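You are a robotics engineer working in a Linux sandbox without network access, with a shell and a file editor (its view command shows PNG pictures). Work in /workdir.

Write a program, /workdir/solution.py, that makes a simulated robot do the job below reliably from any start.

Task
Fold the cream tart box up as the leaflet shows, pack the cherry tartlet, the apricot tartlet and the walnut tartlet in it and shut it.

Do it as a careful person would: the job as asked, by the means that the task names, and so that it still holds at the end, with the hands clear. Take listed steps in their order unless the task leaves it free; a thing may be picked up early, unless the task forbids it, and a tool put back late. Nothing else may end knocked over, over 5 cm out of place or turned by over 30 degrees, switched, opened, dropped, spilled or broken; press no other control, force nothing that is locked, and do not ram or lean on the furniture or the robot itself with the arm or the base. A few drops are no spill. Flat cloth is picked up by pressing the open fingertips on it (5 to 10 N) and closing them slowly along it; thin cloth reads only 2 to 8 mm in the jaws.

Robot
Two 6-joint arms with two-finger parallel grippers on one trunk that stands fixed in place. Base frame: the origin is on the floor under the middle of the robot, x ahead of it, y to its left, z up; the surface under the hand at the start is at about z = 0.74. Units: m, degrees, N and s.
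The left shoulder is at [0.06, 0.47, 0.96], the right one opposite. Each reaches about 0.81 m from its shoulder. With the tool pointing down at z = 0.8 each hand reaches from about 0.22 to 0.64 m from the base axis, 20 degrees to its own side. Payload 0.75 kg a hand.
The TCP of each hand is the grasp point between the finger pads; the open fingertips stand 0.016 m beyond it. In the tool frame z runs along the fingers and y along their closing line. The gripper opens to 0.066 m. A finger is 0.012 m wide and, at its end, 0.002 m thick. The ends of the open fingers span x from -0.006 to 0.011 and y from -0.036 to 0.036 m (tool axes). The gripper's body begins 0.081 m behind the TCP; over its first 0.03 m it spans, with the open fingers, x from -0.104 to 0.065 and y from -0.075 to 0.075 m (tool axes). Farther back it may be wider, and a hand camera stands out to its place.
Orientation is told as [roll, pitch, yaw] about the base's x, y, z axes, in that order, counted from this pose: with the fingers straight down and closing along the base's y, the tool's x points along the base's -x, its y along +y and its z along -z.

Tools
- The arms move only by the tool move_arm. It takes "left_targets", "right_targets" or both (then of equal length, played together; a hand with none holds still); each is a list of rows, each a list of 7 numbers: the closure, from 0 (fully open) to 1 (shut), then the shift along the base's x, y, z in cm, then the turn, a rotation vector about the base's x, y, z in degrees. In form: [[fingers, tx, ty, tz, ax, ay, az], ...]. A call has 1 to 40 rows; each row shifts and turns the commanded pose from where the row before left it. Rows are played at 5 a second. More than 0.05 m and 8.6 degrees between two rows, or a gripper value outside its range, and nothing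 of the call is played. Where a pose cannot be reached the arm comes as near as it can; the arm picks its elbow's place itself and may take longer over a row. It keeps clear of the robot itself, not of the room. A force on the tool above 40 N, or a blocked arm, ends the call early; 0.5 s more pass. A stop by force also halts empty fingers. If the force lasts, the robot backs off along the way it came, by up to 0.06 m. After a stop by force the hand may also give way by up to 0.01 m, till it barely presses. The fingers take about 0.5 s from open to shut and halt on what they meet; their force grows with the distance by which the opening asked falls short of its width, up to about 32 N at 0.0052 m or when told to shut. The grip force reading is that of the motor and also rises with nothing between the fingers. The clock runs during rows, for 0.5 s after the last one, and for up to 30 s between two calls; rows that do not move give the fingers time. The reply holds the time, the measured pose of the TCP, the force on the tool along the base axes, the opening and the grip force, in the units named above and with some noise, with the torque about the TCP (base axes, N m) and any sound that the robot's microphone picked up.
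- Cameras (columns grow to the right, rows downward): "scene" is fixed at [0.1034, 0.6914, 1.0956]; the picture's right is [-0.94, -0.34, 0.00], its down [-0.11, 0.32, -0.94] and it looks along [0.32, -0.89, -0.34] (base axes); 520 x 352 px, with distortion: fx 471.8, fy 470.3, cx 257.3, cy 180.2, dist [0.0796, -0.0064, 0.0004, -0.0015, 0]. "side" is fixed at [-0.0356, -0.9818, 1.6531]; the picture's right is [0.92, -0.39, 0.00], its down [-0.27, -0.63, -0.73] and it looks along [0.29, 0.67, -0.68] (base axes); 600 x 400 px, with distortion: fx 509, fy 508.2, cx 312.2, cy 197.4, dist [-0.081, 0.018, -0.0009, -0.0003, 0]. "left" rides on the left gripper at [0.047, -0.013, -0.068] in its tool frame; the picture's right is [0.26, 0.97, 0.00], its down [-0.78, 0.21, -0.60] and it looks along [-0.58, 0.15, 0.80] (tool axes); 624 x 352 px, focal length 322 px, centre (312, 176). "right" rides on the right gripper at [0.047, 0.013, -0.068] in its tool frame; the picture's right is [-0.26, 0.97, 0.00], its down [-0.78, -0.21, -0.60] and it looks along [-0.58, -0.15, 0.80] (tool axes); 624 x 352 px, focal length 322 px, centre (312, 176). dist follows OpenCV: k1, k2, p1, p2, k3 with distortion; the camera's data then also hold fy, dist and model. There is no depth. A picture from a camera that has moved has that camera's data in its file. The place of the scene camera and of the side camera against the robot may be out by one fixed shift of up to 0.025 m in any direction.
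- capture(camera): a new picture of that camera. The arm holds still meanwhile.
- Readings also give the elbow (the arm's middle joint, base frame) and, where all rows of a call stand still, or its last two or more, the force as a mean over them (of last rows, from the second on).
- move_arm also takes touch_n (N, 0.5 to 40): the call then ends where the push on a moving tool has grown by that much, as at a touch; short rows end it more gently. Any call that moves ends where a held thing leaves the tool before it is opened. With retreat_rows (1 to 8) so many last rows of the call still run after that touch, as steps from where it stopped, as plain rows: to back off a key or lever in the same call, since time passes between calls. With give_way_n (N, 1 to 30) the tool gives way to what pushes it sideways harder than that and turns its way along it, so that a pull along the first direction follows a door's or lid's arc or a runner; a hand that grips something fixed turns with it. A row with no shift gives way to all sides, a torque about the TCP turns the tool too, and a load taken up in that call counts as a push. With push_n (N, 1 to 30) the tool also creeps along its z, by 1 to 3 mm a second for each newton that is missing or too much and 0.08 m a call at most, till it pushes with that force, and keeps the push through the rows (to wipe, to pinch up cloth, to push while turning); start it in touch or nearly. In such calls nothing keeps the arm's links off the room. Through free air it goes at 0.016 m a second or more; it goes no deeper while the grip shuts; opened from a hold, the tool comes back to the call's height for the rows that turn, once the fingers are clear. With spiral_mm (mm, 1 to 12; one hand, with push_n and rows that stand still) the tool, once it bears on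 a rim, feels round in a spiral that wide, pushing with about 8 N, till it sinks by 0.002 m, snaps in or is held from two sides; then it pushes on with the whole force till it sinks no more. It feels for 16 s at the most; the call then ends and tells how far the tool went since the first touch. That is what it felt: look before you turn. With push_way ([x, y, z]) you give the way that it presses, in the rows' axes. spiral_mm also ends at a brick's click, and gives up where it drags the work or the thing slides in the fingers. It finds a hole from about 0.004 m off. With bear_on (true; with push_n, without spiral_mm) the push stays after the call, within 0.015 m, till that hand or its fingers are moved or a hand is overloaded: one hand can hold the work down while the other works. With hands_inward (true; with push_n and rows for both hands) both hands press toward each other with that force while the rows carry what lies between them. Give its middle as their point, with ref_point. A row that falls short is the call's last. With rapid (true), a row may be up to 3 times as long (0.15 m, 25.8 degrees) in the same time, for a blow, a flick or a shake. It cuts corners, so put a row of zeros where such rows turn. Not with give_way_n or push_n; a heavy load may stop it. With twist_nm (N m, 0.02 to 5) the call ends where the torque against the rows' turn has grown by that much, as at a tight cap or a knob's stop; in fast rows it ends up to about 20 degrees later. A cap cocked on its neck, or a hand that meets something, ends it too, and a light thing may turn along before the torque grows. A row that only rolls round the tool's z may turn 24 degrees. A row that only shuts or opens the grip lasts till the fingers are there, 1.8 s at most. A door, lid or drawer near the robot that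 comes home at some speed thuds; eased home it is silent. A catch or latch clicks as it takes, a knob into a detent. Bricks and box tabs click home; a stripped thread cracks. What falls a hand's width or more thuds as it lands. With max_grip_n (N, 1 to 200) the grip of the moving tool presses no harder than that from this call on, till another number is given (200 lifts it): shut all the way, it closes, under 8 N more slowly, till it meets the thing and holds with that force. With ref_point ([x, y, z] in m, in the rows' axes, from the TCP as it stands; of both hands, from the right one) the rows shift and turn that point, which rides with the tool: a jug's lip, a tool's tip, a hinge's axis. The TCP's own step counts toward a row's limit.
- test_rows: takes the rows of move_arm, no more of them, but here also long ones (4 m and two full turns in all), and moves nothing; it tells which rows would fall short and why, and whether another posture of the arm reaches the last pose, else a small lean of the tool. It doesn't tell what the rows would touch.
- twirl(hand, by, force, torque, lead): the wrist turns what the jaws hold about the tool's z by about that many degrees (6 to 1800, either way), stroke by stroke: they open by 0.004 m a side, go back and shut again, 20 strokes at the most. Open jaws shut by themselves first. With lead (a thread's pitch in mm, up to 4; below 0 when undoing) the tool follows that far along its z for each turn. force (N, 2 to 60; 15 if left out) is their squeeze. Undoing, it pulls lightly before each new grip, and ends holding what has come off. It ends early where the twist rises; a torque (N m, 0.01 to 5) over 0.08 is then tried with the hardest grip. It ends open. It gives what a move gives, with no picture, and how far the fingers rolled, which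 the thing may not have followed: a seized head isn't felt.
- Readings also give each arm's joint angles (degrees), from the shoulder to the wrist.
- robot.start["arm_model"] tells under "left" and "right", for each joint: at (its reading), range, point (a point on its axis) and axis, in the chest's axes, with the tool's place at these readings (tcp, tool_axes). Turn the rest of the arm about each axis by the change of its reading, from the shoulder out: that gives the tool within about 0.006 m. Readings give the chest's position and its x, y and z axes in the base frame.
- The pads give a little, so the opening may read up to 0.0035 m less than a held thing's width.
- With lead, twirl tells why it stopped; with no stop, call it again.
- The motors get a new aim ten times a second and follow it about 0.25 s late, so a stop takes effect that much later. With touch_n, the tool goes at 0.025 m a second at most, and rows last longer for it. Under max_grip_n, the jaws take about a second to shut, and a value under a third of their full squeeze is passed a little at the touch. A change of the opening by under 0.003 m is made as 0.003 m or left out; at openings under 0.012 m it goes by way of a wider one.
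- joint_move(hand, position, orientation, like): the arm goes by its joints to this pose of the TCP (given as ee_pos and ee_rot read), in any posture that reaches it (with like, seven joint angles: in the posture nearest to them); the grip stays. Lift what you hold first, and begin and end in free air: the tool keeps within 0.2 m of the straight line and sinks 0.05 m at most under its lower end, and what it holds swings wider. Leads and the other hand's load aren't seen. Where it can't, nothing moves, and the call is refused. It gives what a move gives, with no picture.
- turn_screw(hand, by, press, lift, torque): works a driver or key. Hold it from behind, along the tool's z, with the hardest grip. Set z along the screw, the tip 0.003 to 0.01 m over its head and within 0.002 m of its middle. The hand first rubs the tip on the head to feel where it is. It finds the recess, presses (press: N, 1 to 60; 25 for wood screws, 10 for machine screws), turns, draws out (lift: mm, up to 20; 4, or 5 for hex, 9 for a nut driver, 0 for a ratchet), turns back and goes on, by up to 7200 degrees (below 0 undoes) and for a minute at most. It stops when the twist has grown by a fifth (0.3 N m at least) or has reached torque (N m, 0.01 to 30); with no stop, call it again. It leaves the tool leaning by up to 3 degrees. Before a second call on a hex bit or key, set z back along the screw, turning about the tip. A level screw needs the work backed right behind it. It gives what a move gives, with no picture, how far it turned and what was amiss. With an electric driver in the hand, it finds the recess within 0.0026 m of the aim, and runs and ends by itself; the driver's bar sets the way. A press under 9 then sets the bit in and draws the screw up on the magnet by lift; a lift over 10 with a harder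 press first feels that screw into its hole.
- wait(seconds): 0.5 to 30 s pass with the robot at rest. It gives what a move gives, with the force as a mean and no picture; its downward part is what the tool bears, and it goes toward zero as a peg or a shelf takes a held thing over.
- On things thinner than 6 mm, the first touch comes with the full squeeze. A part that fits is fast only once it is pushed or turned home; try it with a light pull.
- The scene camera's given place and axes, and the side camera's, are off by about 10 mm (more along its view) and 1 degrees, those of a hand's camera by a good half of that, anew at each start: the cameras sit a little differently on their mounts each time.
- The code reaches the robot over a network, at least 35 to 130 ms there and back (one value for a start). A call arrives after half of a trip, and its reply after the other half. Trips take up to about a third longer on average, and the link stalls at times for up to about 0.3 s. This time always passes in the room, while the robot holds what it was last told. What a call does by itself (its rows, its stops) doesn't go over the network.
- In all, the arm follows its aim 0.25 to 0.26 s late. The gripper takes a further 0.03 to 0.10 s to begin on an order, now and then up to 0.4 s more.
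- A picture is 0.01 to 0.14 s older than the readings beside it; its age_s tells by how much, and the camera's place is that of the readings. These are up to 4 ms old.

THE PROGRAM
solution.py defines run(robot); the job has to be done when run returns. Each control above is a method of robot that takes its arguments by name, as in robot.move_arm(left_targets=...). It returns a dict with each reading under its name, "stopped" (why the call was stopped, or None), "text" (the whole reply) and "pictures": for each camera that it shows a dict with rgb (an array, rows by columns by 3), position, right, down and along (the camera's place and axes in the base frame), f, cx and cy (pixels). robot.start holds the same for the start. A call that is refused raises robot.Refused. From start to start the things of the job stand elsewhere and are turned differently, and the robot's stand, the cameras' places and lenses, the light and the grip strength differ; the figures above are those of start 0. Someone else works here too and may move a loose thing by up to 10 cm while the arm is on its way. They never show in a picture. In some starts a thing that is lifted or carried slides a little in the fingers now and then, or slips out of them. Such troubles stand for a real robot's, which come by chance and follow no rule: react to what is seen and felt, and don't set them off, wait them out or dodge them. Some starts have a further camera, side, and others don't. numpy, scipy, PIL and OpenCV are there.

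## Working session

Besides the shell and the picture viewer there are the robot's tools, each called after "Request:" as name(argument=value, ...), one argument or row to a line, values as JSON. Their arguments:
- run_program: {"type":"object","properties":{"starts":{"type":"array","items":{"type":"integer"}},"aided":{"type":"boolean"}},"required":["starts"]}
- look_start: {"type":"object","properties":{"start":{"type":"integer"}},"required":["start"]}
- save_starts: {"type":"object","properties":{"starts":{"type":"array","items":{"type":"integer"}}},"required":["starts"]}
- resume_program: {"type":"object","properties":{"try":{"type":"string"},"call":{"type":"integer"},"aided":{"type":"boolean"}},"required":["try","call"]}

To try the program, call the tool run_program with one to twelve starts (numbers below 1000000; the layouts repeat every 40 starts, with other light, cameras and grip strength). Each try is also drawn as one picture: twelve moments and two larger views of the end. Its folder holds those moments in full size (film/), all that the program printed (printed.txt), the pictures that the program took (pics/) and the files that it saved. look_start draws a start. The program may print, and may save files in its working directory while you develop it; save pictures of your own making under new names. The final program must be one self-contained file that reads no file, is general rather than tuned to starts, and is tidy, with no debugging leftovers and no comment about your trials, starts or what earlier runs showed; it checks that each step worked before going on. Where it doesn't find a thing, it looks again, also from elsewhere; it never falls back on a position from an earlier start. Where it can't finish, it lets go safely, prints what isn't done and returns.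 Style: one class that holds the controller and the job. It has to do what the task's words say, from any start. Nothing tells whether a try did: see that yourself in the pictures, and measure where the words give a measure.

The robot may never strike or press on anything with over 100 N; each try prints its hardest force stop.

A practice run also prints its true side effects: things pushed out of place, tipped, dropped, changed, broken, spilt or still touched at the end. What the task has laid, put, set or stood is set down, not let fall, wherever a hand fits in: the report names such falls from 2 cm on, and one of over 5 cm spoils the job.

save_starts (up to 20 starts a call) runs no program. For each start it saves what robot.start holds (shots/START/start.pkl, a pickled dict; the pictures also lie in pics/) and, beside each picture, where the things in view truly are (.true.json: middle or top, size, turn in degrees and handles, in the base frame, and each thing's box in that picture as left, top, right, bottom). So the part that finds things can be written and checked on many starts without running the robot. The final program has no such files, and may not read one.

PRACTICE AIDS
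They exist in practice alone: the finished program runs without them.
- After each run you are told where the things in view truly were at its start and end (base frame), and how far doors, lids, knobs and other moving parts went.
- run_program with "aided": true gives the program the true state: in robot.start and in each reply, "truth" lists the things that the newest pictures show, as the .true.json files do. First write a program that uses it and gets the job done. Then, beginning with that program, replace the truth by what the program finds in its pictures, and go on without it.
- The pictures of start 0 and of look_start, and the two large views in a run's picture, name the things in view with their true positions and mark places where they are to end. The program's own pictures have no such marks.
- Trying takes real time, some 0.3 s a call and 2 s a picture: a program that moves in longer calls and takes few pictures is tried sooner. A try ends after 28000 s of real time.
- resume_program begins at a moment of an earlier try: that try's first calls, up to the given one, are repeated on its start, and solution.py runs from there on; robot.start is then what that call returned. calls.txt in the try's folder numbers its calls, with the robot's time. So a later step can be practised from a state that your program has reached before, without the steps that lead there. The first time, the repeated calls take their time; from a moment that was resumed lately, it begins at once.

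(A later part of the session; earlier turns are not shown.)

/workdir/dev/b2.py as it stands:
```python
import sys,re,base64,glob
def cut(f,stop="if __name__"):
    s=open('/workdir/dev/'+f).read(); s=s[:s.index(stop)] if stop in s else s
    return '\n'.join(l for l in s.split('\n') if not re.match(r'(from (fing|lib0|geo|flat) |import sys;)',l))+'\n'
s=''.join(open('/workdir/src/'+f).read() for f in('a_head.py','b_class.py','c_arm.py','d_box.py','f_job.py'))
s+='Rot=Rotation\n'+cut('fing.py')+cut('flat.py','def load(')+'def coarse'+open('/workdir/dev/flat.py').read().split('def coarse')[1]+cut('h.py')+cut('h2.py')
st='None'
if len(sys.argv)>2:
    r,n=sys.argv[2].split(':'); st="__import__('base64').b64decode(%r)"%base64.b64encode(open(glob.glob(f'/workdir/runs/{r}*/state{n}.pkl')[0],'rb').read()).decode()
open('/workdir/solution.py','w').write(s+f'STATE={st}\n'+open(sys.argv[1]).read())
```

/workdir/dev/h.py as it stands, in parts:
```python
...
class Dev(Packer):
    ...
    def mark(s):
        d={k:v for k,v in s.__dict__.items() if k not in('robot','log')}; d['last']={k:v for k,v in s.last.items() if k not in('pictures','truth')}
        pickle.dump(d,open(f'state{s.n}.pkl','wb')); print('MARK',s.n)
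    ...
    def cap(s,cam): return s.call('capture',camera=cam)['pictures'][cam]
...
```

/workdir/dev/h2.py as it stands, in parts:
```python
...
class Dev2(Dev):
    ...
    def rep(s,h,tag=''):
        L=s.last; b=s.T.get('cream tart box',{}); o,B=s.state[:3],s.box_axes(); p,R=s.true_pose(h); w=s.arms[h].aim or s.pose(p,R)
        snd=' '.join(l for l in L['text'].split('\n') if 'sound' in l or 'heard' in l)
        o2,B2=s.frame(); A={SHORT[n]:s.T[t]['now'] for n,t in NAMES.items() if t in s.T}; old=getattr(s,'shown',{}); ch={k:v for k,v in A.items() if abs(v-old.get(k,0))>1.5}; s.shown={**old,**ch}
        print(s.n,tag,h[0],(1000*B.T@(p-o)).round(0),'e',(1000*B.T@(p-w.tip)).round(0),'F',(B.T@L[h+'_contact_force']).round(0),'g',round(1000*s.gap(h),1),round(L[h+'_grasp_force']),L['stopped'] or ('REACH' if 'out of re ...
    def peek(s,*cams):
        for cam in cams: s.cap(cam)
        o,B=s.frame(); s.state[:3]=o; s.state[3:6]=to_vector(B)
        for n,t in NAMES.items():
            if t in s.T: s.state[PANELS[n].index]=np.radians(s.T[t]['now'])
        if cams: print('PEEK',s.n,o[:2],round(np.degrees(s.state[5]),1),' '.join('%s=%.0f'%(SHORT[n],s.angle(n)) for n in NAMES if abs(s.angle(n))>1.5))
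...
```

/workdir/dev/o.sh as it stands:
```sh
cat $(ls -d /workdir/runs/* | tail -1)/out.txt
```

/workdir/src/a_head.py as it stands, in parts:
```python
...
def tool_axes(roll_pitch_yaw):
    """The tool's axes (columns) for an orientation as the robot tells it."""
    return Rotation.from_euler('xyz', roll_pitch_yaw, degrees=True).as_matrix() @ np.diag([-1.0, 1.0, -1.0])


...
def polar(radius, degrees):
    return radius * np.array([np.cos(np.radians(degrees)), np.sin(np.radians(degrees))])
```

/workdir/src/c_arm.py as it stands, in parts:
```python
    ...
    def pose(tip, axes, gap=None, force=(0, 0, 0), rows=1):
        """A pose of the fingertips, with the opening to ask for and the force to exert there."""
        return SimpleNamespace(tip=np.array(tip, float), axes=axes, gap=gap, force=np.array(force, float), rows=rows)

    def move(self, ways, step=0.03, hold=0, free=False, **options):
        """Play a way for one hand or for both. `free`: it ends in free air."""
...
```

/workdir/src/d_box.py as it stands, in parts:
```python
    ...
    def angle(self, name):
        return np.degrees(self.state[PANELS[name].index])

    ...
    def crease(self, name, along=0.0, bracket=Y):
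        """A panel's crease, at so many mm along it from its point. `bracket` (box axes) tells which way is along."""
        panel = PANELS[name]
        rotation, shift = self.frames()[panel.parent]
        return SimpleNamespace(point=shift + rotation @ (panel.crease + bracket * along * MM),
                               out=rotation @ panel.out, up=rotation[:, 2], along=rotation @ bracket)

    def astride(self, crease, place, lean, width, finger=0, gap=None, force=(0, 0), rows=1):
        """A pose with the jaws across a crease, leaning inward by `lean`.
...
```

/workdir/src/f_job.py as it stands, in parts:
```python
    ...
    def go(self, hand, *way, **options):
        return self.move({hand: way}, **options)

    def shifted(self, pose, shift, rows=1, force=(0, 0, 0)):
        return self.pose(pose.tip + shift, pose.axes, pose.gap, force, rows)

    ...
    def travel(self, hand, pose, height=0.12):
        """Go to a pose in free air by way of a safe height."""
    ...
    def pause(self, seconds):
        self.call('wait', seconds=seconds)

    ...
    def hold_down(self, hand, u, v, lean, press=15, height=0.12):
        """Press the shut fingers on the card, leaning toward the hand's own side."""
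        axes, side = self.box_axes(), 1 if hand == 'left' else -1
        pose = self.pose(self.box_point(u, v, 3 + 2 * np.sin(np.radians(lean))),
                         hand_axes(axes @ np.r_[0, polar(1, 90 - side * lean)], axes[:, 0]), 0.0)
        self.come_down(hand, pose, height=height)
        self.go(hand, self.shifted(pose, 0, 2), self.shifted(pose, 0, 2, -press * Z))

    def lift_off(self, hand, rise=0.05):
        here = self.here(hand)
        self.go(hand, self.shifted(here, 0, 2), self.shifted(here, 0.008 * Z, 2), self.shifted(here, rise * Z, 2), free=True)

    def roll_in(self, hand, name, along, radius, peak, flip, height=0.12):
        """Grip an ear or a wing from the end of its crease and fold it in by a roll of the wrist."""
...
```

View /workdir/v/a.png

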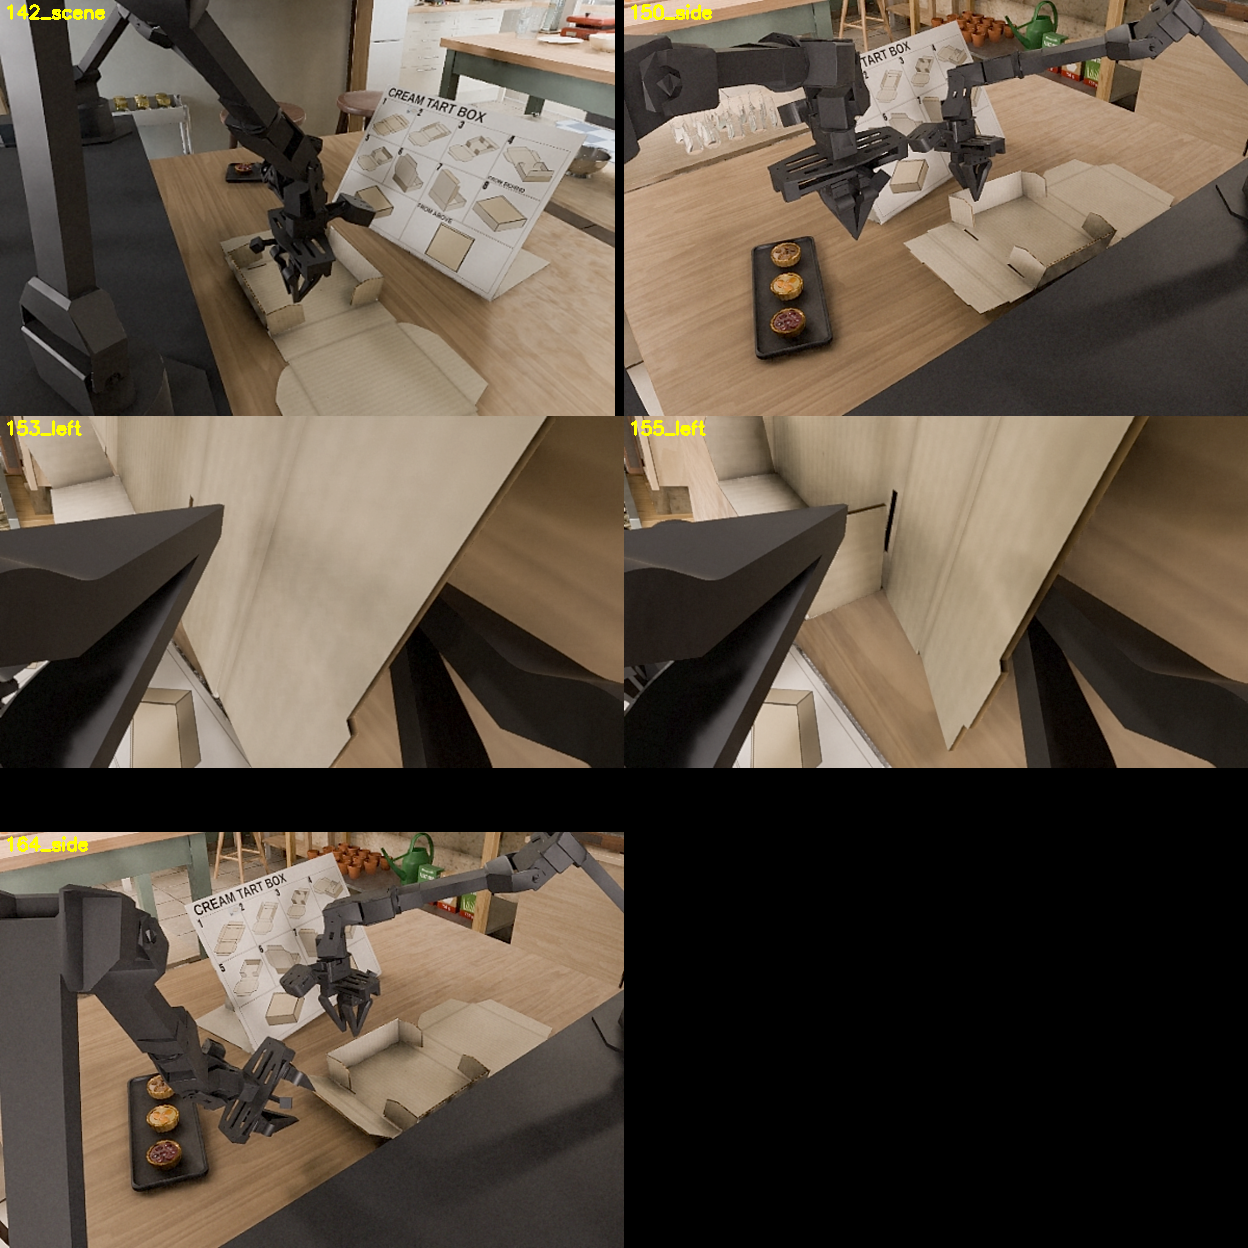

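```bash
cd /workdir; cat > dev/e31.py <<'E'
@guard
def run(c):
    h='left'; c.travel('right',c.pose([0.33,-0.33,0.92],tool_axes([0,0,0]))); cr=c.crease('front wall',0,X); b=c.angle('front wall')
    def N(b,lean,w,f=0,up=0,rows=3): return c.astride(cr,polar(44,b)+polar(1.5,b+90)+(0,up),lean,w,-1,None,(0,-f),rows)
    c.travel(h,N(b,-4,66,up=45),0.12); c.go(h,N(b,-4,66,up=4),hold=1,free=True)
    c.go(h,N(b,-4,53),max_grip_n=25); c.go(h,N(b/2,-3,52,2)); c.go(h,N(0,-2,48,10)); c.cap(h)
    for a in((2,38,14),(8,24,14),(21,8,12)): c.go(h,N(0,*a))
    c.pause(8); c.rep(h); c.go(h,N(0,5,24,8),N(0,-2,45,3),N(20,-4,60,0),N(20,-4,60,0,up=55)); c.peek('side'); c.mark()
    c.hold_down('right',0,-45,30,18,height=0.1); c.peek(); c.mark()
E
python3 dev/b2.py dev/e31.py 051:128
```

```text
(no output)
```

Request:
resume_program(
  try="051_start8",
  call=128,
  aided=true,
)

```text
start 8: the program ran to its end; ended at 318 s after 9 calls; force stops 0; side effects: tart box roll is still touched; tart box inner is still touched; picture: runs/052_start8/film.png
truly, at the start (base frame, m): cream tart box middle [0.391, -0.061, 0.741], turned 169.0 degrees; cherry tartlet middle [0.416, 0.274, 0.754], turned -110.0 degrees; cream tart box inside top [0.391, -0.063, 0.743], turned 169.0 degrees; apricot tartlet middle [0.492, 0.242, 0.754], turned -70.0 degrees; walnut tartlet middle [0.567, 0.21, 0.754], turned -30.0 degrees; cream tart box right side middle [0.271, -0.039, 0.741], turned to 0.0 degrees (shut 90.0, open 0.0); cream tart box back wall middle [0.37, -0.176, 0.741], turned to -0.0 degrees (shut 90.0, open 0.0); black baking tray middle [0.492, 0.242, 0.746], turned -110.0 degrees; cream tart box right back ear middle [0.25, -0.153, 0.741], turned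 to 0.0 degrees (shut 90.0, open 0.0); cream tart box inner wall middle [0.423, 0.109, 0.741], turned to 0.0 degrees (shut 90.0, open 0.0); cream tart box front wall middle [0.413, 0.054, 0.741], turned to -0.0 degrees (shut 90.0, open 0.0); cream tart box right front ear middle [0.292, 0.077, 0.741], turned to -0.0 degrees (shut 90.0, open 0.0); cream tart box left side middle [0.512, -0.083, 0.741], turned to 0.0 degrees (shut 90.0, open 0.0); cream tart box wall top middle [0.418, 0.082, 0.741], turned to -0.0 degrees (shut 90.0, open 0.0); cream tart box left back ear middle [0.491, -0.198, 0.741], turned to 0.0 degrees (shut 90.0, open 0.0); cream tart box lid middle [0.35, -0.285, 0.741], turned to 0.0 degrees (shut 90.0, open 0.0)
truly, at the end (base frame, m): cream tart box middle [0.325, -0.145, 0.742], turned -179.0 degrees; cherry tartlet middle [0.416, 0.274, 0.754], turned -110.0 degrees; cream tart box inside top [0.326, -0.146, 0.743], turned -179.0 degrees; apricot tartlet middle [0.492, 0.242, 0.754], turned -70.0 degrees; walnut tartlet middle [0.567, 0.21, 0.754], turned -30.0 degrees; cream tart box inner wall middle [0.321, 0.021, 0.761], turned to 34.7 degrees (shut 90.0, open 0.0); cream tart box wall top middle [0.322, 0.0, 0.742], turned to 11.8 degrees (shut 90.0, open 0.0); cream tart box front wall middle [0.323, -0.028, 0.741], turned to 0.0 degrees (shut 90.0, open 0.0); cream tart box left front ear middle [0.396, -0.053, 0.771], turned to 86.2 degrees (shut 90.0, open 0.0); cream tart box right front ear middle [0.25, -0.056, 0.771], turned to 86.0 degrees (shut 90.0, open 0.0); cream tart box left side middle [0.428, -0.142, 0.766], turned to 79.5 degrees (shut 90.0, open 0.0); cream tart box right side middle [0.224, -0.147, 0.767],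 turned to 80.3 degrees (shut 90.0, open 0.0); cream tart box lid middle [0.331, -0.373, 0.742], turned to 0.1 degrees (shut 90.0, open 0.0); cream tart box left back ear middle [0.402, -0.232, 0.772], turned to 86.6 degrees (shut 90.0, open 0.0); cream tart box back wall middle [0.328, -0.261, 0.742], turned to -0.3 degrees (shut 90.0, open 0.0); cream tart box right back ear middle [0.254, -0.236, 0.771], turned to 86.4 degrees (shut 90.0, open 0.0)
truly, parts that move: cream tart box right side turns from 90 (shut) to 0 (open) degrees: 0 at the start, 0 to 80.4 on the way, 80.3 at the end; cream tart box back wall turns from 90 (shut) to 0 (open) degrees: -0 at the start, -0.3 to 1.3 on the way, -0.3 at the end; cream tart box right back ear turns from 90 (shut) to 0 (open) degrees: 0 at the start, 0 to 86.6 on the way, 86.4 at the end; cream tart box inner wall turns from 90 (shut) to 0 (open) degrees: 0 at the start, 0 to 34.7 on the way, 34.7 at the end; cream tart box front wall turns from 90 (shut) to 0 (open) degrees: -0 at the start, -0.4 to 65.6 on the way, 0 at the end; cream tart box right front ear turns from 90 (shut) to 0 (open) degrees: -0 at the start, -0 to 86.2 on the way, 86 at the end; cream tart box left side turns from 90 (shut) to 0 (open) degrees: 0 at the start, 0 to 83.1 on the way, 79.5 at the end; cream tart box wall top turns from 90 (shut) to 0 (open) degrees: -0 at the start, -0 to 18.2 on the way, 11.8 at the end
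```

```bash
cd /workdir; sh dev/o.sh | cut -c1-260
```

```text
132  l [0 151 27] e [0 -2 2] F [-3 6 2] g 53.0 0   | [0 0 0]  
133  l [0 158 15] e [0 -1 0] F [0 0 4] g 53.2 1   | [0 0 0]  FW=20 WT=3
134  l [1 162 0] e [1 3 -2] F [-3 7 12] g 48.8 2   | [0 -1 0]  FW=0 WT=18 IW=14
136  l [2 159 3] e [2 5 -1] F [-4 11 19] g 40.9 9   | [2 -6 0]  IW=20
137  l [4 152 6] e [4 5 1] F [-4 12 20] g 35.0 22   | [4 -15 0]  WT=12 IW=35
Traceback (most recent call last):
  File "solution.py", line 693, in run
    try: f(c)
         ~^^^
  File "solution.py", line 706, in run
    for a in((2,38,14),(8,24,14),(21,8,12)): c.go(h,N(0,*a))
                                             ~~~~^^^^^^^^^^^
  File "solution.py", line 675, in go
    r=s.move({h:list(way)},**kw)
  File "solution.py", line 248, in move
    plans = {hand: self.plan_rows(hand, way, step) for hand, way in ways.items()}
                   ~~~~~~~~~~~~~~^^^^^^^^^^^^^^^^^
  File "solution.py", line 224, in plan_rows
    raise RuntimeError('the %s arm cannot reach there' % hand)
RuntimeError: the left arm cannot reach there

MARK 137
```

```bash
cd /workdir; cat > dev/e32.py <<'E'
@guard
def run(c):
    h='left'; cr=c.crease('front wall',-25,X)
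    def L(s,r=31,lean=-45,f=0,rows=3,off=(0,0)): return c.astride(cr,np.array((50,1.5))+polar(r,s)+polar(1.5,s-90)+off,lean,40,1,None,polar(f,s+90),rows)
    c.go(h,L(18,off=(25,5)),L(18),hold=1,free=True)
    c.hold_down('right',35,91.6+34,40,22,height=0.1); c.cap(h)
    for s,f in((30,3),(45,4),(65,4),(88,4),(108,4)): c.go(h,L(s,f=f))
    c.pause(8); c.rep(h); c.go(h,L(62,rows=5),L(62,off=(25,15))); c.lift_off('right',0.07); c.peek('side'); c.mark()
    c.hold_down('right',0,-45,30,18,height=0.07); c.peek(); c.mark()
E
python3 dev/b2.py dev/e32.py 051:128
```

```text
(no output)
```

Request:
resume_program(
  try="051_start8",
  call=128,
  aided=true,
)

```text
start 8: the program ran to its end; ended at 339 s after 20 calls; force stops 0; side effects: tart box is still touched; picture: runs/053_start8/film.png
truly, at the start (base frame, m): cream tart box middle [0.391, -0.061, 0.741], turned 169.0 degrees; cherry tartlet middle [0.416, 0.274, 0.754], turned -110.0 degrees; cream tart box inside top [0.391, -0.063, 0.743], turned 169.0 degrees; apricot tartlet middle [0.492, 0.242, 0.754], turned -70.0 degrees; walnut tartlet middle [0.567, 0.21, 0.754], turned -30.0 degrees; cream tart box right side middle [0.271, -0.039, 0.741], turned to 0.0 degrees (shut 90.0, open 0.0); cream tart box back wall middle [0.37, -0.176, 0.741], turned to -0.0 degrees (shut 90.0, open 0.0); black baking tray middle [0.492, 0.242, 0.746], turned -110.0 degrees; cream tart box right back ear middle [0.25, -0.153, 0.741], turned to 0.0 degrees (shut 90.0, open 0.0); cream tart box inner wall middle [0.423, 0.109, 0.741], turned to 0.0 degrees (shut 90.0, open 0.0); cream tart box front wall middle [0.413, 0.054, 0.741], turned to -0.0 degrees (shut 90.0, open 0.0); cream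 tart box right front ear middle [0.292, 0.077, 0.741], turned to -0.0 degrees (shut 90.0, open 0.0); cream tart box left side middle [0.512, -0.083, 0.741], turned to 0.0 degrees (shut 90.0, open 0.0); cream tart box wall top middle [0.418, 0.082, 0.741], turned to -0.0 degrees (shut 90.0, open 0.0); cream tart box left back ear middle [0.491, -0.198, 0.741], turned to 0.0 degrees (shut 90.0, open 0.0); cream tart box lid middle [0.35, -0.285, 0.741], turned to 0.0 degrees (shut 90.0, open 0.0)
truly, at the end (base frame, m): cream tart box middle [0.371, -0.171, 0.741], turned -161.0 degrees; cherry tartlet middle [0.416, 0.274, 0.754], turned -110.0 degrees; cream tart box inside top [0.371, -0.172, 0.743], turned -161.0 degrees; apricot tartlet middle [0.492, 0.242, 0.754], turned -70.0 degrees; walnut tartlet middle [0.567, 0.21, 0.754], turned -30.0 degrees; cream tart box back wall middle [0.409, -0.281, 0.741], turned to 0.0 degrees (shut 90.0, open 0.0); cream tart box left back ear middle [0.471, -0.231, 0.771], turned to 86.6 degrees (shut 90.0, open 0.0); cream tart box inner wall middle [0.314, -0.008, 0.755], turned to 0.4 degrees (shut 90.0, open 0.0); cream tart box right back ear middle [0.33, -0.28, 0.771], turned to 86.3 degrees (shut 90.0, open 0.0); cream tart box wall top middle [0.323, -0.034, 0.75], turned to -0.5 degrees (shut 90.0, open 0.0); cream tart box left side middle [0.467, -0.137, 0.766], turned to 79.5 degrees (shut 90.0, open 0.0); cream tart box right side middle [0.275, -0.204, 0.766], turned to 80.2 degrees (shut 90.0, open 0.0); cream tart box front wall middle [0.332, -0.061, 0.746], turned to 9.4 degrees (shut 90.0, open 0.0); cream tart box left front ear middle [0.41, -0.062, 0.771], turned to 86.8 degrees (shut 90.0, open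 0.0); cream tart box right front ear middle [0.272, -0.11, 0.771], turned to 85.9 degrees (shut 90.0, open 0.0); cream tart box lid middle [0.446, -0.386, 0.742], turned to -0.0 degrees (shut 90.0, open 0.0)
truly, parts that move: cream tart box right side turns from 90 (shut) to 0 (open) degrees: 0 at the start, 0 to 80.3 on the way, 80.2 at the end; cream tart box back wall turns from 90 (shut) to 0 (open) degrees: -0 at the start, -0.4 to -0 on the way, 0 at the end; cream tart box right back ear turns from 90 (shut) to 0 (open) degrees: 0 at the start, 0 to 86.6 on the way, 86.3 at the end; cream tart box inner wall turns from 90 (shut) to 0 (open) degrees: 0 at the start, -1 to 6.9 on the way, 0.4 at the end; cream tart box front wall turns from 90 (shut) to 0 (open) degrees: -0 at the start, -0 to 34.5 on the way, 9.4 at the end; cream tart box right front ear turns from 90 (shut) to 0 (open) degrees: -0 at the start, -0 to 86.1 on the way, 85.9 at the end; cream tart box left side turns from 90 (shut) to 0 (open) degrees: 0 at the start, 0 to 79.5 on the way, 79.5 at the end; cream tart box wall top turns from 90 (shut) to 0 (open) degrees: -0 at the start, -1.4 to 5.6 on the way, -0.5 at the end
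```

```bash
cd /workdir; sh dev/o.sh | cut -c1-260
```

```text
135  r [36 125 3] e [1 0 -1] F [-6 -7 29] g 0.0 24   | [49 -42 18]  FW=0 WT=-0
137  l [-25 149 38] e [0 -6 6] F [1 1 -4] g 40.5 0   | [49 -42 18]  
138  l [-27 143 46] e [-2 -7 8] F [1 0 -3] g 40.5 0   | [49 -42 18]  
139  l [-29 133 51] e [-4 -8 7] F [-1 0 -4] g 40.5 0   | [49 -42 18]  
140  l [-31 123 52] e [-6 -7 4] F [-3 4 2] g 40.5 0   | [49 -42 18]  
141  l [-30 114 49] e [-5 -5 2] F [-2 4 2] g 40.5 0   | [49 -42 18]  
142  l [-30 113 49] e [-5 -6 2] F [-2 4 3] g 40.5 0   | [49 -42 18]  
143  l [-25 168 58] e [0 -1 0] F [2 -4 -3] g 40.5 0   | [49 -42 18]  
PEEK 145 [0.371 -0.171] 19.2 FW=9 fs=80 ffe=87 fbe=87 ns=80 nfe=86 nbe=86
MARK 145
148  r [0 -45 5] e [0 0 1] F [-5 1 26] g 0.0 24   | [0 0 0]  FW=9
MARK 148
MARK 148
```

```bash
cd /workdir; sed -i "s/c.crease('front wall',-25,X)/c.crease('front wall',50,X)/; s/c.hold_down('right',35,91.6+34,40,22,height=0.1)/c.hold_down('right',-5,91.6+34,38,22,height=0.1)/" dev/e32.py
python3 dev/b2.py dev/e32.py 051:128
```

```text
(no output)
```

Request:
resume_program(
  try="051_start8",
  call=128,
  aided=true,
)

```text
start 8: the program ran to its end; ended at 339 s after 20 calls; force stops 0; side effects: tart box is still touched; picture: runs/054_start8/film.png
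truly, at the start (base frame, m): cream tart box middle [0.391, -0.061, 0.741], turned 169.0 degrees; cherry tartlet middle [0.416, 0.274, 0.754], turned -110.0 degrees; cream tart box inside top [0.391, -0.063, 0.743], turned 169.0 degrees; apricot tartlet middle [0.492, 0.242, 0.754], turned -70.0 degrees; walnut tartlet middle [0.567, 0.21, 0.754], turned -30.0 degrees; cream tart box right side middle [0.271, -0.039, 0.741], turned to 0.0 degrees (shut 90.0, open 0.0); cream tart box back wall middle [0.37, -0.176, 0.741], turned to -0.0 degrees (shut 90.0, open 0.0); black baking tray middle [0.492, 0.242, 0.746], turned -110.0 degrees; cream tart box right back ear middle [0.25, -0.153, 0.741], turned to 0.0 degrees (shut 90.0, open 0.0); cream tart box inner wall middle [0.423, 0.109, 0.741], turned to 0.0 degrees (shut 90.0, open 0.0); cream tart box front wall middle [0.413, 0.054, 0.741], turned to -0.0 degrees (shut 90.0, open 0.0); cream tart box right front ear middle [0.292, 0.077, 0.741], turned to -0.0 degrees (shut 90.0, open 0.0); cream tart box left side middle [0.512, -0.083, 0.741], turned to 0.0 degrees (shut 90.0, open 0.0); cream tart box wall top middle [0.418, 0.082, 0.741], turned to -0.0 degrees (shut 90.0, open 0.0); cream tart box left back ear middle [0.491, -0.198, 0.741], turned to 0.0 degrees (shut 90.0, open 0.0); cream tart box lid middle [0.35, -0.285, 0.741], turned to 0.0 degrees (shut 90.0, open 0.0)
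truly, at the end (base frame, m): cream tart box middle [0.31, -0.171, 0.741], turned 171.0 degrees; cherry tartlet middle [0.416, 0.274, 0.754], turned -110.0 degrees; cream tart box inside top [0.31, -0.173, 0.743], turned 171.0 degrees; apricot tartlet middle [0.492, 0.242, 0.754], turned -70.0 degrees; walnut tartlet middle [0.567, 0.21, 0.754], turned -30.0 degrees; cream tart box back wall middle [0.292, -0.286, 0.742], turned to 0.0 degrees (shut 90.0, open 0.0); cream tart box left back ear middle [0.37, -0.271, 0.771], turned to 86.5 degrees (shut 90.0, open 0.0); cream tart box inner wall middle [0.335, -0.001, 0.755], turned to 0.5 degrees (shut 90.0, open 0.0); cream tart box right back ear middle [0.223, -0.249, 0.771], turned to 86.4 degrees (shut 90.0, open 0.0); cream tart box wall top middle [0.331, -0.028, 0.75], turned to -0.6 degrees (shut 90.0, open 0.0); cream tart box left side middle [0.411, -0.186, 0.766], turned to 79.5 degrees (shut 90.0, open 0.0); cream tart box right side middle [0.209, -0.156, 0.766], turned to 80.2 degrees (shut 90.0, open 0.0); cream tart box front wall middle [0.327, -0.056, 0.746], turned to 9.4 degrees (shut 90.0, open 0.0); cream tart box left front ear middle [0.396, -0.093, 0.771], turned to 86.1 degrees (shut 90.0, open 0.0); cream tart box right front ear middle [0.251, -0.071, 0.771], turned to 85.9 degrees (shut 90.0, open 0.0); cream tart box lid middle [0.276, -0.397, 0.742], turned to -0.0 degrees (shut 90.0, open 0.0)
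truly, parts that move: cream tart box right side turns from 90 (shut) to 0 (open) degrees: 0 at the start, 0 to 80.3 on the way, 80.2 at the end; cream tart box back wall turns from 90 (shut) to 0 (open) degrees: -0 at the start, -0.3 to -0 on the way, 0 at the end; cream tart box right back ear turns from 90 (shut) to 0 (open) degrees: 0 at the start, 0 to 86.6 on the way, 86.4 at the end; cream tart box inner wall turns from 90 (shut) to 0 (open) degrees: 0 at the start, -1.3 to 5.6 on the way, 0.5 at the end; cream tart box front wall turns from 90 (shut) to 0 (open) degrees: -0 at the start, -0 to 34.5 on the way, 9.4 at the end; cream tart box right front ear turns from 90 (shut) to 0 (open) degrees: -0 at the start, -0 to 86.1 on the way, 85.9 at the end; cream tart box left side turns from 90 (shut) to 0 (open) degrees: 0 at the start, 0 to 79.5 on the way, 79.5 at the end; cream tart box wall top turns from 90 (shut) to 0 (open) degrees: -0 at the start, -1.4 to 4.4 on the way, -0.6 at the end
```

```bash
cd /workdir; sh dev/o.sh | cut -c1-260
```

```text
134  r [-3 125 4] e [2 0 -1] F [-2 -3 25] g 0.0 23   | [-12 -41 -10]  FW=0 WT=-1
136  l [49 149 38] e [-1 -6 7] F [0 0 -4] g 40.5 0   | [-12 -41 -10]  
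137  l [48 143 47] e [-2 -8 9] F [1 0 -4] g 40.5 0   | [-12 -41 -10]  
138  l [46 133 53] e [-4 -9 8] F [0 2 -3] g 40.5 0   | [-12 -41 -10]  
139  l [43 122 53] e [-7 -8 4] F [-4 4 2] g 40.5 0   | [-12 -41 -10]  
140  l [42 113 49] e [-8 -7 2] F [-3 4 2] g 40.5 0   | [-12 -41 -10]  
141  l [43 112 49] e [-7 -7 2] F [-3 4 2] g 40.5 0   | [-12 -41 -10]  
142  l [48 169 58] e [-2 0 -1] F [3 -5 -3] g 40.5 0   | [-12 -41 -10]  
PEEK 144 [0.31 -0.171] -8.7 FW=9 fs=80 ffe=86 fbe=86 ns=80 nfe=86 nbe=86
MARK 144
148  r [1 -44 5] e [1 1 1] F [-4 -7 24] g 0.0 24   | [0 0 0]  FW=9
MARK 148
MARK 148
```

```bash
cd /workdir; cat > dev/e32.py <<'E'
@guard
def run(c):
    h='left'; cr=c.crease('front wall',45,X); b=c.angle('front wall'); cr2=c.crease('front wall',-5,X)
    def L(b,s,r=31,lean=-45,f=0,rows=3,off=(0,0)): return c.astride(cr,polar(50,b)+polar(r,s)+polar(2,s-90)+off,lean,44,1,None,polar(f,s+90),rows)
    def R(b,f=0,up=0,rows=3): return c.astride(cr2,polar(34,b)+(0,2.5+up),36,0,0,0,(0,-f),rows)
    c.go(h,L(b,b,70,off=(3,-5)),L(b,b,off=(3,-5)),hold=1,free=True); c.rep(h)
    c.travel('right',R(b,up=40),0.1); c.go('right',R(b,up=6),hold=1,free=True); c.rep('right')
    c.move({'right':[R(b/2,3),R(0,10),R(0,22)],h:[L(b/2,30),L(0,32,f=2),L(0,34,f=3)]}); c.rep('right'); c.rep(h); c.cap(h)
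    for s,f in((45,4),(65,4),(88,4),(108,4)): c.go(h,L(0,s,f=f))
    c.pause(8); c.rep(h); c.go(h,L(0,62,rows=5),L(0,62,off=(25,25))); c.lift_off('right',0.07); c.peek('side'); c.mark()
    c.hold_down('right',0,-45,30,18,height=0.07); c.peek(); c.mark()
E
python3 dev/b2.py dev/e32.py 051:128
```

```text
(no output)
```

Request:
resume_program(
  try="051_start8",
  call=128,
  aided=true,
)

```text
start 8: the program ran to its end; ended at 337 s after 17 calls; force stops 0; side effects: tart box is still touched; picture: runs/055_start8/film.png
truly, at the start (base frame, m): cream tart box middle [0.391, -0.061, 0.741], turned 169.0 degrees; cherry tartlet middle [0.416, 0.274, 0.754], turned -110.0 degrees; cream tart box inside top [0.391, -0.063, 0.743], turned 169.0 degrees; apricot tartlet middle [0.492, 0.242, 0.754], turned -70.0 degrees; walnut tartlet middle [0.567, 0.21, 0.754], turned -30.0 degrees; cream tart box right side middle [0.271, -0.039, 0.741], turned to 0.0 degrees (shut 90.0, open 0.0); cream tart box back wall middle [0.37, -0.176, 0.741], turned to -0.0 degrees (shut 90.0, open 0.0); black baking tray middle [0.492, 0.242, 0.746], turned -110.0 degrees; cream tart box right back ear middle [0.25, -0.153, 0.741], turned to 0.0 degrees (shut 90.0, open 0.0); cream tart box inner wall middle [0.423, 0.109, 0.741], turned to 0.0 degrees (shut 90.0, open 0.0); cream tart box front wall middle [0.413, 0.054, 0.741], turned to -0.0 degrees (shut 90.0, open 0.0); cream tart box right front ear middle [0.292, 0.077, 0.741], turned to -0.0 degrees (shut 90.0, open 0.0); cream tart box left side middle [0.512, -0.083, 0.741], turned to 0.0 degrees (shut 90.0, open 0.0); cream tart box wall top middle [0.418, 0.082, 0.741], turned to -0.0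 degrees (shut 90.0, open 0.0); cream tart box left back ear middle [0.491, -0.198, 0.741], turned to 0.0 degrees (shut 90.0, open 0.0); cream tart box lid middle [0.35, -0.285, 0.741], turned to 0.0 degrees (shut 90.0, open 0.0)
truly, at the end (base frame, m): cream tart box middle [0.32, -0.129, 0.741], turned -178.0 degrees; cherry tartlet middle [0.416, 0.274, 0.754], turned -110.0 degrees; cream tart box inside top [0.32, -0.131, 0.743], turned -178.0 degrees; apricot tartlet middle [0.492, 0.242, 0.754], turned -70.0 degrees; walnut tartlet middle [0.567, 0.21, 0.754], turned -30.0 degrees; cream tart box back wall middle [0.324, -0.246, 0.742], turned to 0.0 degrees (shut 90.0, open 0.0); cream tart box inner wall middle [0.316, 0.022, 0.779], turned to 1.4 degrees (shut 90.0, open 0.0); cream tart box left back ear middle [0.397, -0.217, 0.771], turned to 86.8 degrees (shut 90.0, open 0.0); cream tart box right back ear middle [0.249, -0.221, 0.771], turned to 86.6 degrees (shut 90.0, open 0.0); cream tart box wall top middle [0.316, 0.013, 0.753], turned to 59.4 degrees (shut 90.0, open 0.0); cream tart box left front ear middle [0.391, -0.037, 0.771], turned to 86.3 degrees (shut 90.0, open 0.0); cream tart box front wall middle [0.317, -0.013, 0.746], turned to 9.6 degrees (shut 90.0, open 0.0); cream tart box left side middle [0.422, -0.126, 0.766], turned to 79.5 degrees (shut 90.0, open 0.0); cream tart box right side middle [0.219, -0.132, 0.766], turned to 80.3 degrees (shut 90.0, open 0.0); cream tart box right front ear middle [0.245, -0.041, 0.771], turned to 86.1 degrees (shut 90.0, open 0.0); cream tart box lid middle [0.327, -0.357, 0.742], turned to -0.0 degrees (shut 90.0, open 0.0)
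truly, parts that move: cream tart box right side turns from 90 (shut) to 0 (open) degrees: 0 at the start, 0 to 80.3 on the way, 80.3 at the end; cream tart box back wall turns from 90 (shut) to 0 (open) degrees: -0 at the start, -0.3 to -0 on the way, 0 at the end; cream tart box right back ear turns from 90 (shut) to 0 (open) degrees: 0 at the start, 0 to 86.6 on the way, 86.6 at the end; cream tart box inner wall turns from 90 (shut) to 0 (open) degrees: 0 at the start, 0 to 12.7 on the way, 1.4 at the end; cream tart box front wall turns from 90 (shut) to 0 (open) degrees: -0 at the start, -0 to 34.5 on the way, 9.6 at the end; cream tart box right front ear turns from 90 (shut) to 0 (open) degrees: -0 at the start, -0 to 86.1 on the way, 86.1 at the end; cream tart box left side turns from 90 (shut) to 0 (open) degrees: 0 at the start, 0 to 79.5 on the way, 79.5 at the end; cream tart box wall top turns from 90 (shut) to 0 (open) degrees: -0 at the start, -0 to 103 on the way, 59.4 at the end
```

```bash
cd /workdir; sh dev/o.sh | cut -c1-260
```

```text
129  l [46 145 56] e [1 -2 0] F [-3 4 2] g 44.5 0   | [0 0 0]  
131  r [-4 120 31] e [1 0 2] F [-2 -2 2] g 0.0 23   | [0 0 0]  
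132  r [-3 126 3] e [2 0 -1] F [-1 -4 22] g 0.0 23   | [0 0 0]  FW=0 WT=24 IW=13
132  l [45 155 32] e [0 2 0] F [2 -1 -7] g 44.8 1   | [0 0 0]  
134  l [46 151 36] e [1 1 -2] F [-2 7 -5] g 45.2 2   | [0 0 0]  WT=32
135  l [46 142 43] e [1 1 -1] F [-1 5 -6] g 45.2 2   | [0 0 0]  WT=51
136  l [46 131 47] e [1 2 -1] F [-4 9 1] g 45.0 2   | [0 0 0]  WT=75
137  l [45 117 48] e [0 -1 1] F [-2 8 3] g 44.6 1   | [0 0 0]  WT=100 IW=11
138  l [45 117 48] e [0 -2 1] F [-3 8 3] g 44.6 1   | [0 0 0]  WT=103 IW=9
139  l [45 167 68] e [0 0 0] F [2 -4 -4] g 44.5 0   | [0 0 0]  WT=59 IW=1
PEEK 141 [0.32 -0.129] 1.9 FW=10 WT=59 fs=80 ffe=86 fbe=87 ns=80 nfe=86 nbe=87
MARK 141
145  r [0 -45 4] e [0 0 0] F [-8 -3 23] g 0.0 23   | [0 0 0]  FW=10
MARK 145
MARK 145
```

```bash
cd /workdir; cat > dev/e33.py <<'E'
@guard
def run(c):
    cr=c.crease('front wall',0,X); h='left'
    def P(b,roll,r,lean,w=None,f=0,rows=3,gap=None):
        wt=min(roll-8,92); tip=polar(50,b)+polar(6.9,b+wt)+polar(r,b+roll)+polar(2.2,b+roll-90); n=polar(1,b-90)
        if w is None: w=(1.5-tip@n)/(polar(1,lean)@n)
        return c.astride(cr,tip,lean,w,-1,gap,f if np.ndim(f) else polar(f,b+roll+90),rows)
    b,roll=c.angle('front wall'),c.angle('wall top')+c.angle('inner wall'); first=P(b,roll,22,-45,46)
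    c.travel(h,c.shifted(first,0.02*cr.out),0.12); c.go(h,first,hold=1)
    for a in((14,92,22,-45,46,4),(30,100,23,-45,46,(-4,0)),(48,102,26,-45,46,(-3,-1)),(62,104,29,-45,46,(-2,-1)),(75,106,31,-45,None,(-1,-1)),(85,112,32,-43,None,(-1,-2)),(86,125,32,-38,None,(-1,-2))): c.go(h,P(*a),max_grip_n=200)
    c.cap(h); c.mark()
    for a in((87,142,32,-28,None,(-1,-2)),(88,160,32,-15,None,(-1,-2))): c.go(h,P(*a))
    c.go(h,P(89,178,32,-3,10,(0,-2),gap=0),hold=4); c.cap(h); c.mark()
E
python3 dev/b2.py dev/e33.py 055:145
```

```text
(no output)
```

Request:
resume_program(
  try="055_start8",
  call=145,
  aided=true,
)

```text
start 8: the program ran to its end; ended at 355 s after 14 calls; force stops 0; side effects: tart box is still touched; tart box front is still touched; tart box inner is still touched; picture: runs/056_start8/film.png
truly, at the start (base frame, m): cream tart box middle [0.391, -0.061, 0.741], turned 169.0 degrees; cherry tartlet middle [0.416, 0.274, 0.754], turned -110.0 degrees; cream tart box inside top [0.391, -0.063, 0.743], turned 169.0 degrees; apricot tartlet middle [0.492, 0.242, 0.754], turned -70.0 degrees; walnut tartlet middle [0.567, 0.21, 0.754], turned -30.0 degrees; cream tart box right side middle [0.271, -0.039, 0.741], turned to 0.0 degrees (shut 90.0, open 0.0); cream tart box back wall middle [0.37, -0.176, 0.741], turned to -0.0 degrees (shut 90.0, open 0.0); black baking tray middle [0.492, 0.242, 0.746], turned -110.0 degrees; cream tart box right back ear middle [0.25, -0.153, 0.741], turned to 0.0 degrees (shut 90.0, open 0.0); cream tart box inner wall middle [0.423, 0.109, 0.741], turned to 0.0 degrees (shut 90.0, open 0.0); cream tart box front wall middle [0.413, 0.054, 0.741], turned to -0.0 degrees (shut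 90.0, open 0.0); cream tart box right front ear middle [0.292, 0.077, 0.741], turned to -0.0 degrees (shut 90.0, open 0.0); cream tart box left side middle [0.512, -0.083, 0.741], turned to 0.0 degrees (shut 90.0, open 0.0); cream tart box wall top middle [0.418, 0.082, 0.741], turned to -0.0 degrees (shut 90.0, open 0.0); cream tart box left back ear middle [0.491, -0.198, 0.741], turned to 0.0 degrees (shut 90.0, open 0.0); cream tart box lid middle [0.35, -0.285, 0.741], turned to 0.0 degrees (shut 90.0, open 0.0)
truly, at the end (base frame, m): cream tart box middle [0.321, -0.13, 0.741], turned -178.0 degrees; cherry tartlet middle [0.416, 0.274, 0.754], turned -110.0 degrees; cream tart box inside top [0.321, -0.132, 0.743], turned -178.0 degrees; apricot tartlet middle [0.492, 0.242, 0.754], turned -70.0 degrees; walnut tartlet middle [0.567, 0.21, 0.754], turned -30.0 degrees; cream tart box wall top middle [0.319, -0.044, 0.792], turned to 85.7 degrees (shut 90.0, open 0.0); cream tart box inner wall middle [0.32, -0.071, 0.789], turned to 9.9 degrees (shut 90.0, open 0.0); cream tart box front wall middle [0.319, -0.039, 0.767], turned to 91.4 degrees (shut 90.0, open 0.0); cream tart box back wall middle [0.325, -0.247, 0.741], turned to 0.0 degrees (shut 90.0, open 0.0); cream tart box left back ear middle [0.393, -0.218, 0.766], turned to 86.8 degrees (shut 90.0, open 0.0); cream tart box left front ear middle [0.39, -0.054, 0.766], turned to 118.5 degrees (shut 90.0, open 0.0); cream tart box right back ear middle [0.255, -0.222, 0.766], turned to 86.6 degrees (shut 90.0, open 0.0); cream tart box right front ear middle [0.248, -0.058, 0.766], turned to 118.4 degrees (shut 90.0, open 0.0); cream tart box left side middle [0.418, -0.128, 0.767], turned to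 91.6 degrees (shut 90.0, open 0.0); cream tart box right side middle [0.225, -0.133, 0.767], turned to 91.6 degrees (shut 90.0, open 0.0); cream tart box lid middle [0.328, -0.359, 0.742], turned to -0.0 degrees (shut 90.0, open 0.0)
truly, parts that move: cream tart box right side turns from 90 (shut) to 0 (open) degrees: 0 at the start, 0 to 91.6 on the way, 91.6 at the end; cream tart box back wall turns from 90 (shut) to 0 (open) degrees: -0 at the start, -0.3 to -0 on the way, 0 at the end; cream tart box right back ear turns from 90 (shut) to 0 (open) degrees: 0 at the start, 0 to 86.6 on the way, 86.6 at the end; cream tart box inner wall turns from 90 (shut) to 0 (open) degrees: 0 at the start, 0 to 12.7 on the way, 9.9 at the end; cream tart box front wall turns from 90 (shut) to 0 (open) degrees: -0 at the start, -0 to 91.6 on the way, 91.4 at the end; cream tart box right front ear turns from 90 (shut) to 0 (open) degrees: -0 at the start, -0 to 119.2 on the way, 118.4 at the end; cream tart box left side turns from 90 (shut) to 0 (open) degrees: 0 at the start, 0 to 91.6 on the way, 91.6 at the end; cream tart box wall top turns from 90 (shut) to 0 (open) degrees: -0 at the start, -0 to 103 on the way, 85.7 at the end
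```

```bash
cd /workdir; sh dev/o.sh | cut -c1-260
```

```text
147  l [1 170 20] e [1 0 0] F [-2 3 2] g 44.5 0   | [0 0 0]  
148  l [-1 149 28] e [-1 -2 2] F [-3 6 3] g 44.3 0   | [0 0 0]  FW=30 WT=72
149  l [-1 131 38] e [-1 -3 3] F [0 4 2] g 46.9 0   | [0 0 0]  FW=47 WT=78
150  l [0 113 42] e [0 -1 1] F [-3 6 3] g 46.9 0   | [0 0 0]  FW=62 WT=81
151  l [1 97 43] e [1 -1 2] F [-4 7 4] g 47.1 0   | [0 0 0]  FW=73 WT=83 IW=3 ffe=95 nfe=93
152  l [1 82 40] e [1 -1 3] F [-3 7 4] g 44.1 0   | [0 0 0]  FW=86 fs=83 ffe=113 ns=83 nfe=112
153  l [2 75 36] e [2 -1 8] F [-6 17 15] g 49.8 2   | [0 0 0]  FW=92 WT=79 IW=6 fs=86 ffe=120 ns=86 nfe=118
154  l [3 75 35] e [3 -1 12] F [-7 18 17] g 43.5 4   | [1 -1 0]  WT=84 IW=8 fs=90 ns=90
MARK 155
156  l [3 75 39] e [3 -4 17] F [-8 18 20] g 36.9 17   | [1 -1 0]  WT=86 fs=92 ns=92
157  l [3 75 43] e [3 -8 23] F [-5 16 22] g 33.1 33   | [1 -1 0]  
158  l [3 75 47] e [3 -12 28] F [-4 10 21] g 31.4 32   | [1 -1 0]  IW=10
MARK 159
MARK 159
```

```bash
cd /workdir; cat > dev/e34.py <<'E'
def over(c,h,name,peak=161):
    cr=c.crease(name,0)
    def T(s,f=0,off=(0,0),rows=2): return c.astride(cr,polar(38,s)+polar(2,s-90)+polar(2,0)*(s<150)+off,np.interp(s,[80,120],[-8,0]),0,0,0,polar(f,s+90),rows)
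    s=c.angle(name); c.travel(h,T(s,off=(12,25)),0.09); c.go(h,T(s,off=(10,0)),hold=1,free=True)
    c.go(h,*[T(a,f) for a,f in((100,1),(120,3),(135,4),(150,4),(peak,4))],hold=1); c.pause(8); c.rep(h)
    c.go(h,T(140,2),T(120,1),T(95),T(90,off=(10,0)),T(90,off=(10,30)),free=True)
@guard
def run(c):
    h='right'
    for side,u,flips in(('far',-55,(-1,-1)),('near',55,(1,1))):
        c.peek(); c.hold_down('left',u,175,45,height=0.12 if side=='far' else 0.06); c.peek()
        over(c,h,side+' side'); c.peek('side'); c.mark()
        for end,flip in zip(('front','back'),flips):
            c.peek()
            if not c.roll_in(h,f'{side} {end} ear',27,36,147,flip): return
            c.peek('side'); c.mark()
        c.lift_off('left')
    c.peek('side','scene')
E
python3 dev/b2.py dev/e34.py 038:66
```

```text
(no output)
```

Request:
resume_program(
  try="038_start8",
  call=66,
  aided=true,
)

```text
start 8: the program ran to its end; ended at 305 s after 56 calls; force stops 1, the hardest at 42 N; side effects: none; picture: runs/057_start8/film.png
truly, at the start (base frame, m): cream tart box middle [0.391, -0.061, 0.741], turned 169.0 degrees; cherry tartlet middle [0.416, 0.274, 0.754], turned -110.0 degrees; cream tart box inside top [0.391, -0.063, 0.743], turned 169.0 degrees; apricot tartlet middle [0.492, 0.242, 0.754], turned -70.0 degrees; walnut tartlet middle [0.567, 0.21, 0.754], turned -30.0 degrees; cream tart box right side middle [0.271, -0.039, 0.741], turned to 0.0 degrees (shut 90.0, open 0.0); cream tart box back wall middle [0.37, -0.176, 0.741], turned to -0.0 degrees (shut 90.0, open 0.0); black baking tray middle [0.492, 0.242, 0.746], turned -110.0 degrees; cream tart box right back ear middle [0.25, -0.153, 0.741], turned to 0.0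 degrees (shut 90.0, open 0.0); cream tart box inner wall middle [0.423, 0.109, 0.741], turned to 0.0 degrees (shut 90.0, open 0.0); cream tart box front wall middle [0.413, 0.054, 0.741], turned to -0.0 degrees (shut 90.0, open 0.0); cream tart box right front ear middle [0.292, 0.077, 0.741], turned to -0.0 degrees (shut 90.0, open 0.0); cream tart box left side middle [0.512, -0.083, 0.741], turned to 0.0 degrees (shut 90.0, open 0.0); cream tart box wall top middle [0.418, 0.082, 0.741], turned to -0.0 degrees (shut 90.0, open 0.0); cream tart box left back ear middle [0.491, -0.198, 0.741], turned to 0.0 degrees (shut 90.0, open 0.0); cream tart box lid middle [0.35, -0.285, 0.741], turned to 0.0 degrees (shut 90.0, open 0.0)
truly, at the end (base frame, m): cream tart box middle [0.373, -0.223, 0.742], turned -177.0 degrees; cherry tartlet middle [0.416, 0.274, 0.754], turned -110.0 degrees; cream tart box inside top [0.373, -0.225, 0.743], turned -177.0 degrees; apricot tartlet middle [0.492, 0.242, 0.754], turned -70.0 degrees; walnut tartlet middle [0.567, 0.21, 0.754], turned -30.0 degrees; cream tart box right back ear middle [0.305, -0.317, 0.77], turned to 86.6 degrees (shut 90.0, open 0.0); cream tart box left front ear middle [0.437, -0.129, 0.768], turned to 85.9 degrees (shut 90.0, open 0.0); cream tart box back wall middle [0.38, -0.34, 0.742], turned to 0.0 degrees (shut 90.0, open 0.0); cream tart box inner wall middle [0.363, -0.05, 0.741], turned to 0.1 degrees (shut 90.0, open 0.0); cream tart box right side middle [0.272, -0.229, 0.767], turned to 83.2 degrees (shut 90.0, open 0.0); cream tart box wall top middle [0.364, -0.078, 0.742], turned to 0.1 degrees (shut 90.0, open 0.0); cream tart box front wall middle [0.366, -0.107, 0.742], turned to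 -0.2 degrees (shut 90.0, open 0.0); cream tart box left back ear middle [0.449, -0.309, 0.768], turned to 87.0 degrees (shut 90.0, open 0.0); cream tart box right front ear middle [0.296, -0.137, 0.77], turned to 86.1 degrees (shut 90.0, open 0.0); cream tart box right lid wing middle [0.274, -0.461, 0.742], turned to 0.1 degrees (shut 90.0, open 0.0); cream tart box lid middle [0.386, -0.451, 0.741], turned to 0.0 degrees (shut 90.0, open 0.0)
truly, parts that move: cream tart box right side turns from 90 (shut) to 0 (open) degrees: 0 at the start, 0 to 141.1 on the way, 83.2 at the end; cream tart box back wall turns from 90 (shut) to 0 (open) degrees: -0 at the start, -1 to 0.2 on the way, 0 at the end; cream tart box right back ear turns from 90 (shut) to 0 (open) degrees: 0 at the start, -10.7 to 146.8 on the way, 86.6 at the end; cream tart box inner wall turns from 90 (shut) to 0 (open) degrees: 0 at the start, 0 to 0.5 on the way, 0.1 at the end; cream tart box front wall turns from 90 (shut) to 0 (open) degrees: -0 at the start, -0.7 to 0.6 on the way, -0.2 at the end; cream tart box right front ear turns from 90 (shut) to 0 (open) degrees: -0 at the start, -10.5 to 146.2 on the way, 86.1 at the end; cream tart box left side turns from 90 (shut) to 0 (open) degrees: 0 at the start, 0 to 145.8 on the way, 86.4 at the end; cream tart box wall top turns from 90 (shut) to 0 (open) degrees: -0 at the start, -0.1 to 0.1 on the way, 0.1 at the end
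```

```bash
cd /workdir; sh dev/o.sh | cut -c1-260
```

```text
69  l [-53 175 2] e [2 0 -2] F [-1 3 16] g 0.0 26   | [0 0 0]  ns=80
72  r [71 -1 25] e [9 -1 10] F [4 -1 16] g 0.0 24   | [0 0 0]  fs=140 ffe=-6 fbe=-6
73  r [70 -1 23] e [7 -1 8] F [5 -1 14] g 0.0 24   | [0 0 0]  fs=146 ffe=-22 fbe=-22
PEEK 75 [0.364 -0.227] 0.8 fs=86 ffe=-8 fbe=-8 ns=80
MARK 75
78  r [103 124 29] e [-1 1 0] F [-5 -4 1] g 1.7 33   | [0 0 0]  fs=86 ffe=-8 fbe=-8
79  r [79 57 30] e [0 -1 1] F [-8 -6 4] g 2.1 20   | [4 1 1]  ffe=146
81  r [62 92 31] e [-2 2 0] F [-6 -5 3] g 2.1 21   | [4 1 1]  ffe=86
PEEK 83 [0.368 -0.226] 2.1 fs=86 ffe=86 fbe=-8 ns=80
MARK 83
86  r [105 -124 27] e [0 0 -1] F [-5 -1 6] g 2.1 31   | [2 1 0]  fs=84
87  r [78 -57 30] e [-2 1 0] F [-6 -2 2] g 2.1 19   | [2 1 0]  fs=86 fbe=147
89  r [62 -90 30] e [-2 1 0] F [5 3 -2] g 2.1 20   | [2 1 1]  fbe=87
PEEK 91 [0.37 -0.225] 2.8 fs=86 ffe=86 fbe=87 ns=80
MARK 91
97  l [55 175 2] e [0 0 -2] F [-6 6 19] g 0.0 26   | [0 0 0]  
100  r [-72 0 27] e [0 0 0] F [-2 -1 8] g 0.0 0 stopped in row 11 (right hand): the force on the tool passed its limit at 42 N (the readings are from after the stop); the commanded pose is now the measured one  | [2 0 0]  ns=141 nfe=-10 nbe=-10
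101  r [-72 0 27] e [0 0 0] F [-1 0 6] g 0.0 0   | [2 0 0]  
PEEK 103 [0.371 -0.224] 2.9 fs=86 ffe=86 fbe=87 ns=84
MARK 103
106  r [-101 125 29] e [0 1 0] F [0 1 -1] g 1.9 30   | [0 0 0]  ns=83 nfe=-1 nbe=-1
107  r [-80 56 31] e [1 -2 0] F [3 3 1] g 2.1 21   | [0 -1 0]  ns=85 nfe=146
109  r [-64 90 33] e [0 0 0] F [-3 -5 2] g 2.1 21   | [0 0 0]  nfe=86
PEEK 111 [0.371 -0.224] 2.9 fs=86 ffe=86 fbe=87 ns=84 nfe=86
MARK 111
114  r [-99 -124 29] e [2 0 1] F [-1 1 0] g 1.9 30   | [3 0 1]  
115  r [-80 -60 30] e [1 -2 0] F [3 3 -4] g 2.1 21   | [2 0 1]  ns=83 nbe=146
117  r [-66 -90 32] e [-1 0 0] F [3 2 -3] g 2.1 20   | [2 1 0]  nbe=87
PEEK 119 [0.373 -0.223] 3.2 fs=86 ffe=86 fbe=87 ns=83 nfe=86 nbe=87
MARK 119
PEEK 122 [0.373 -0.223] 3.2 fs=86 ffe=86 fbe=87 ns=83 nfe=86 nbe=87
MARK 122
```

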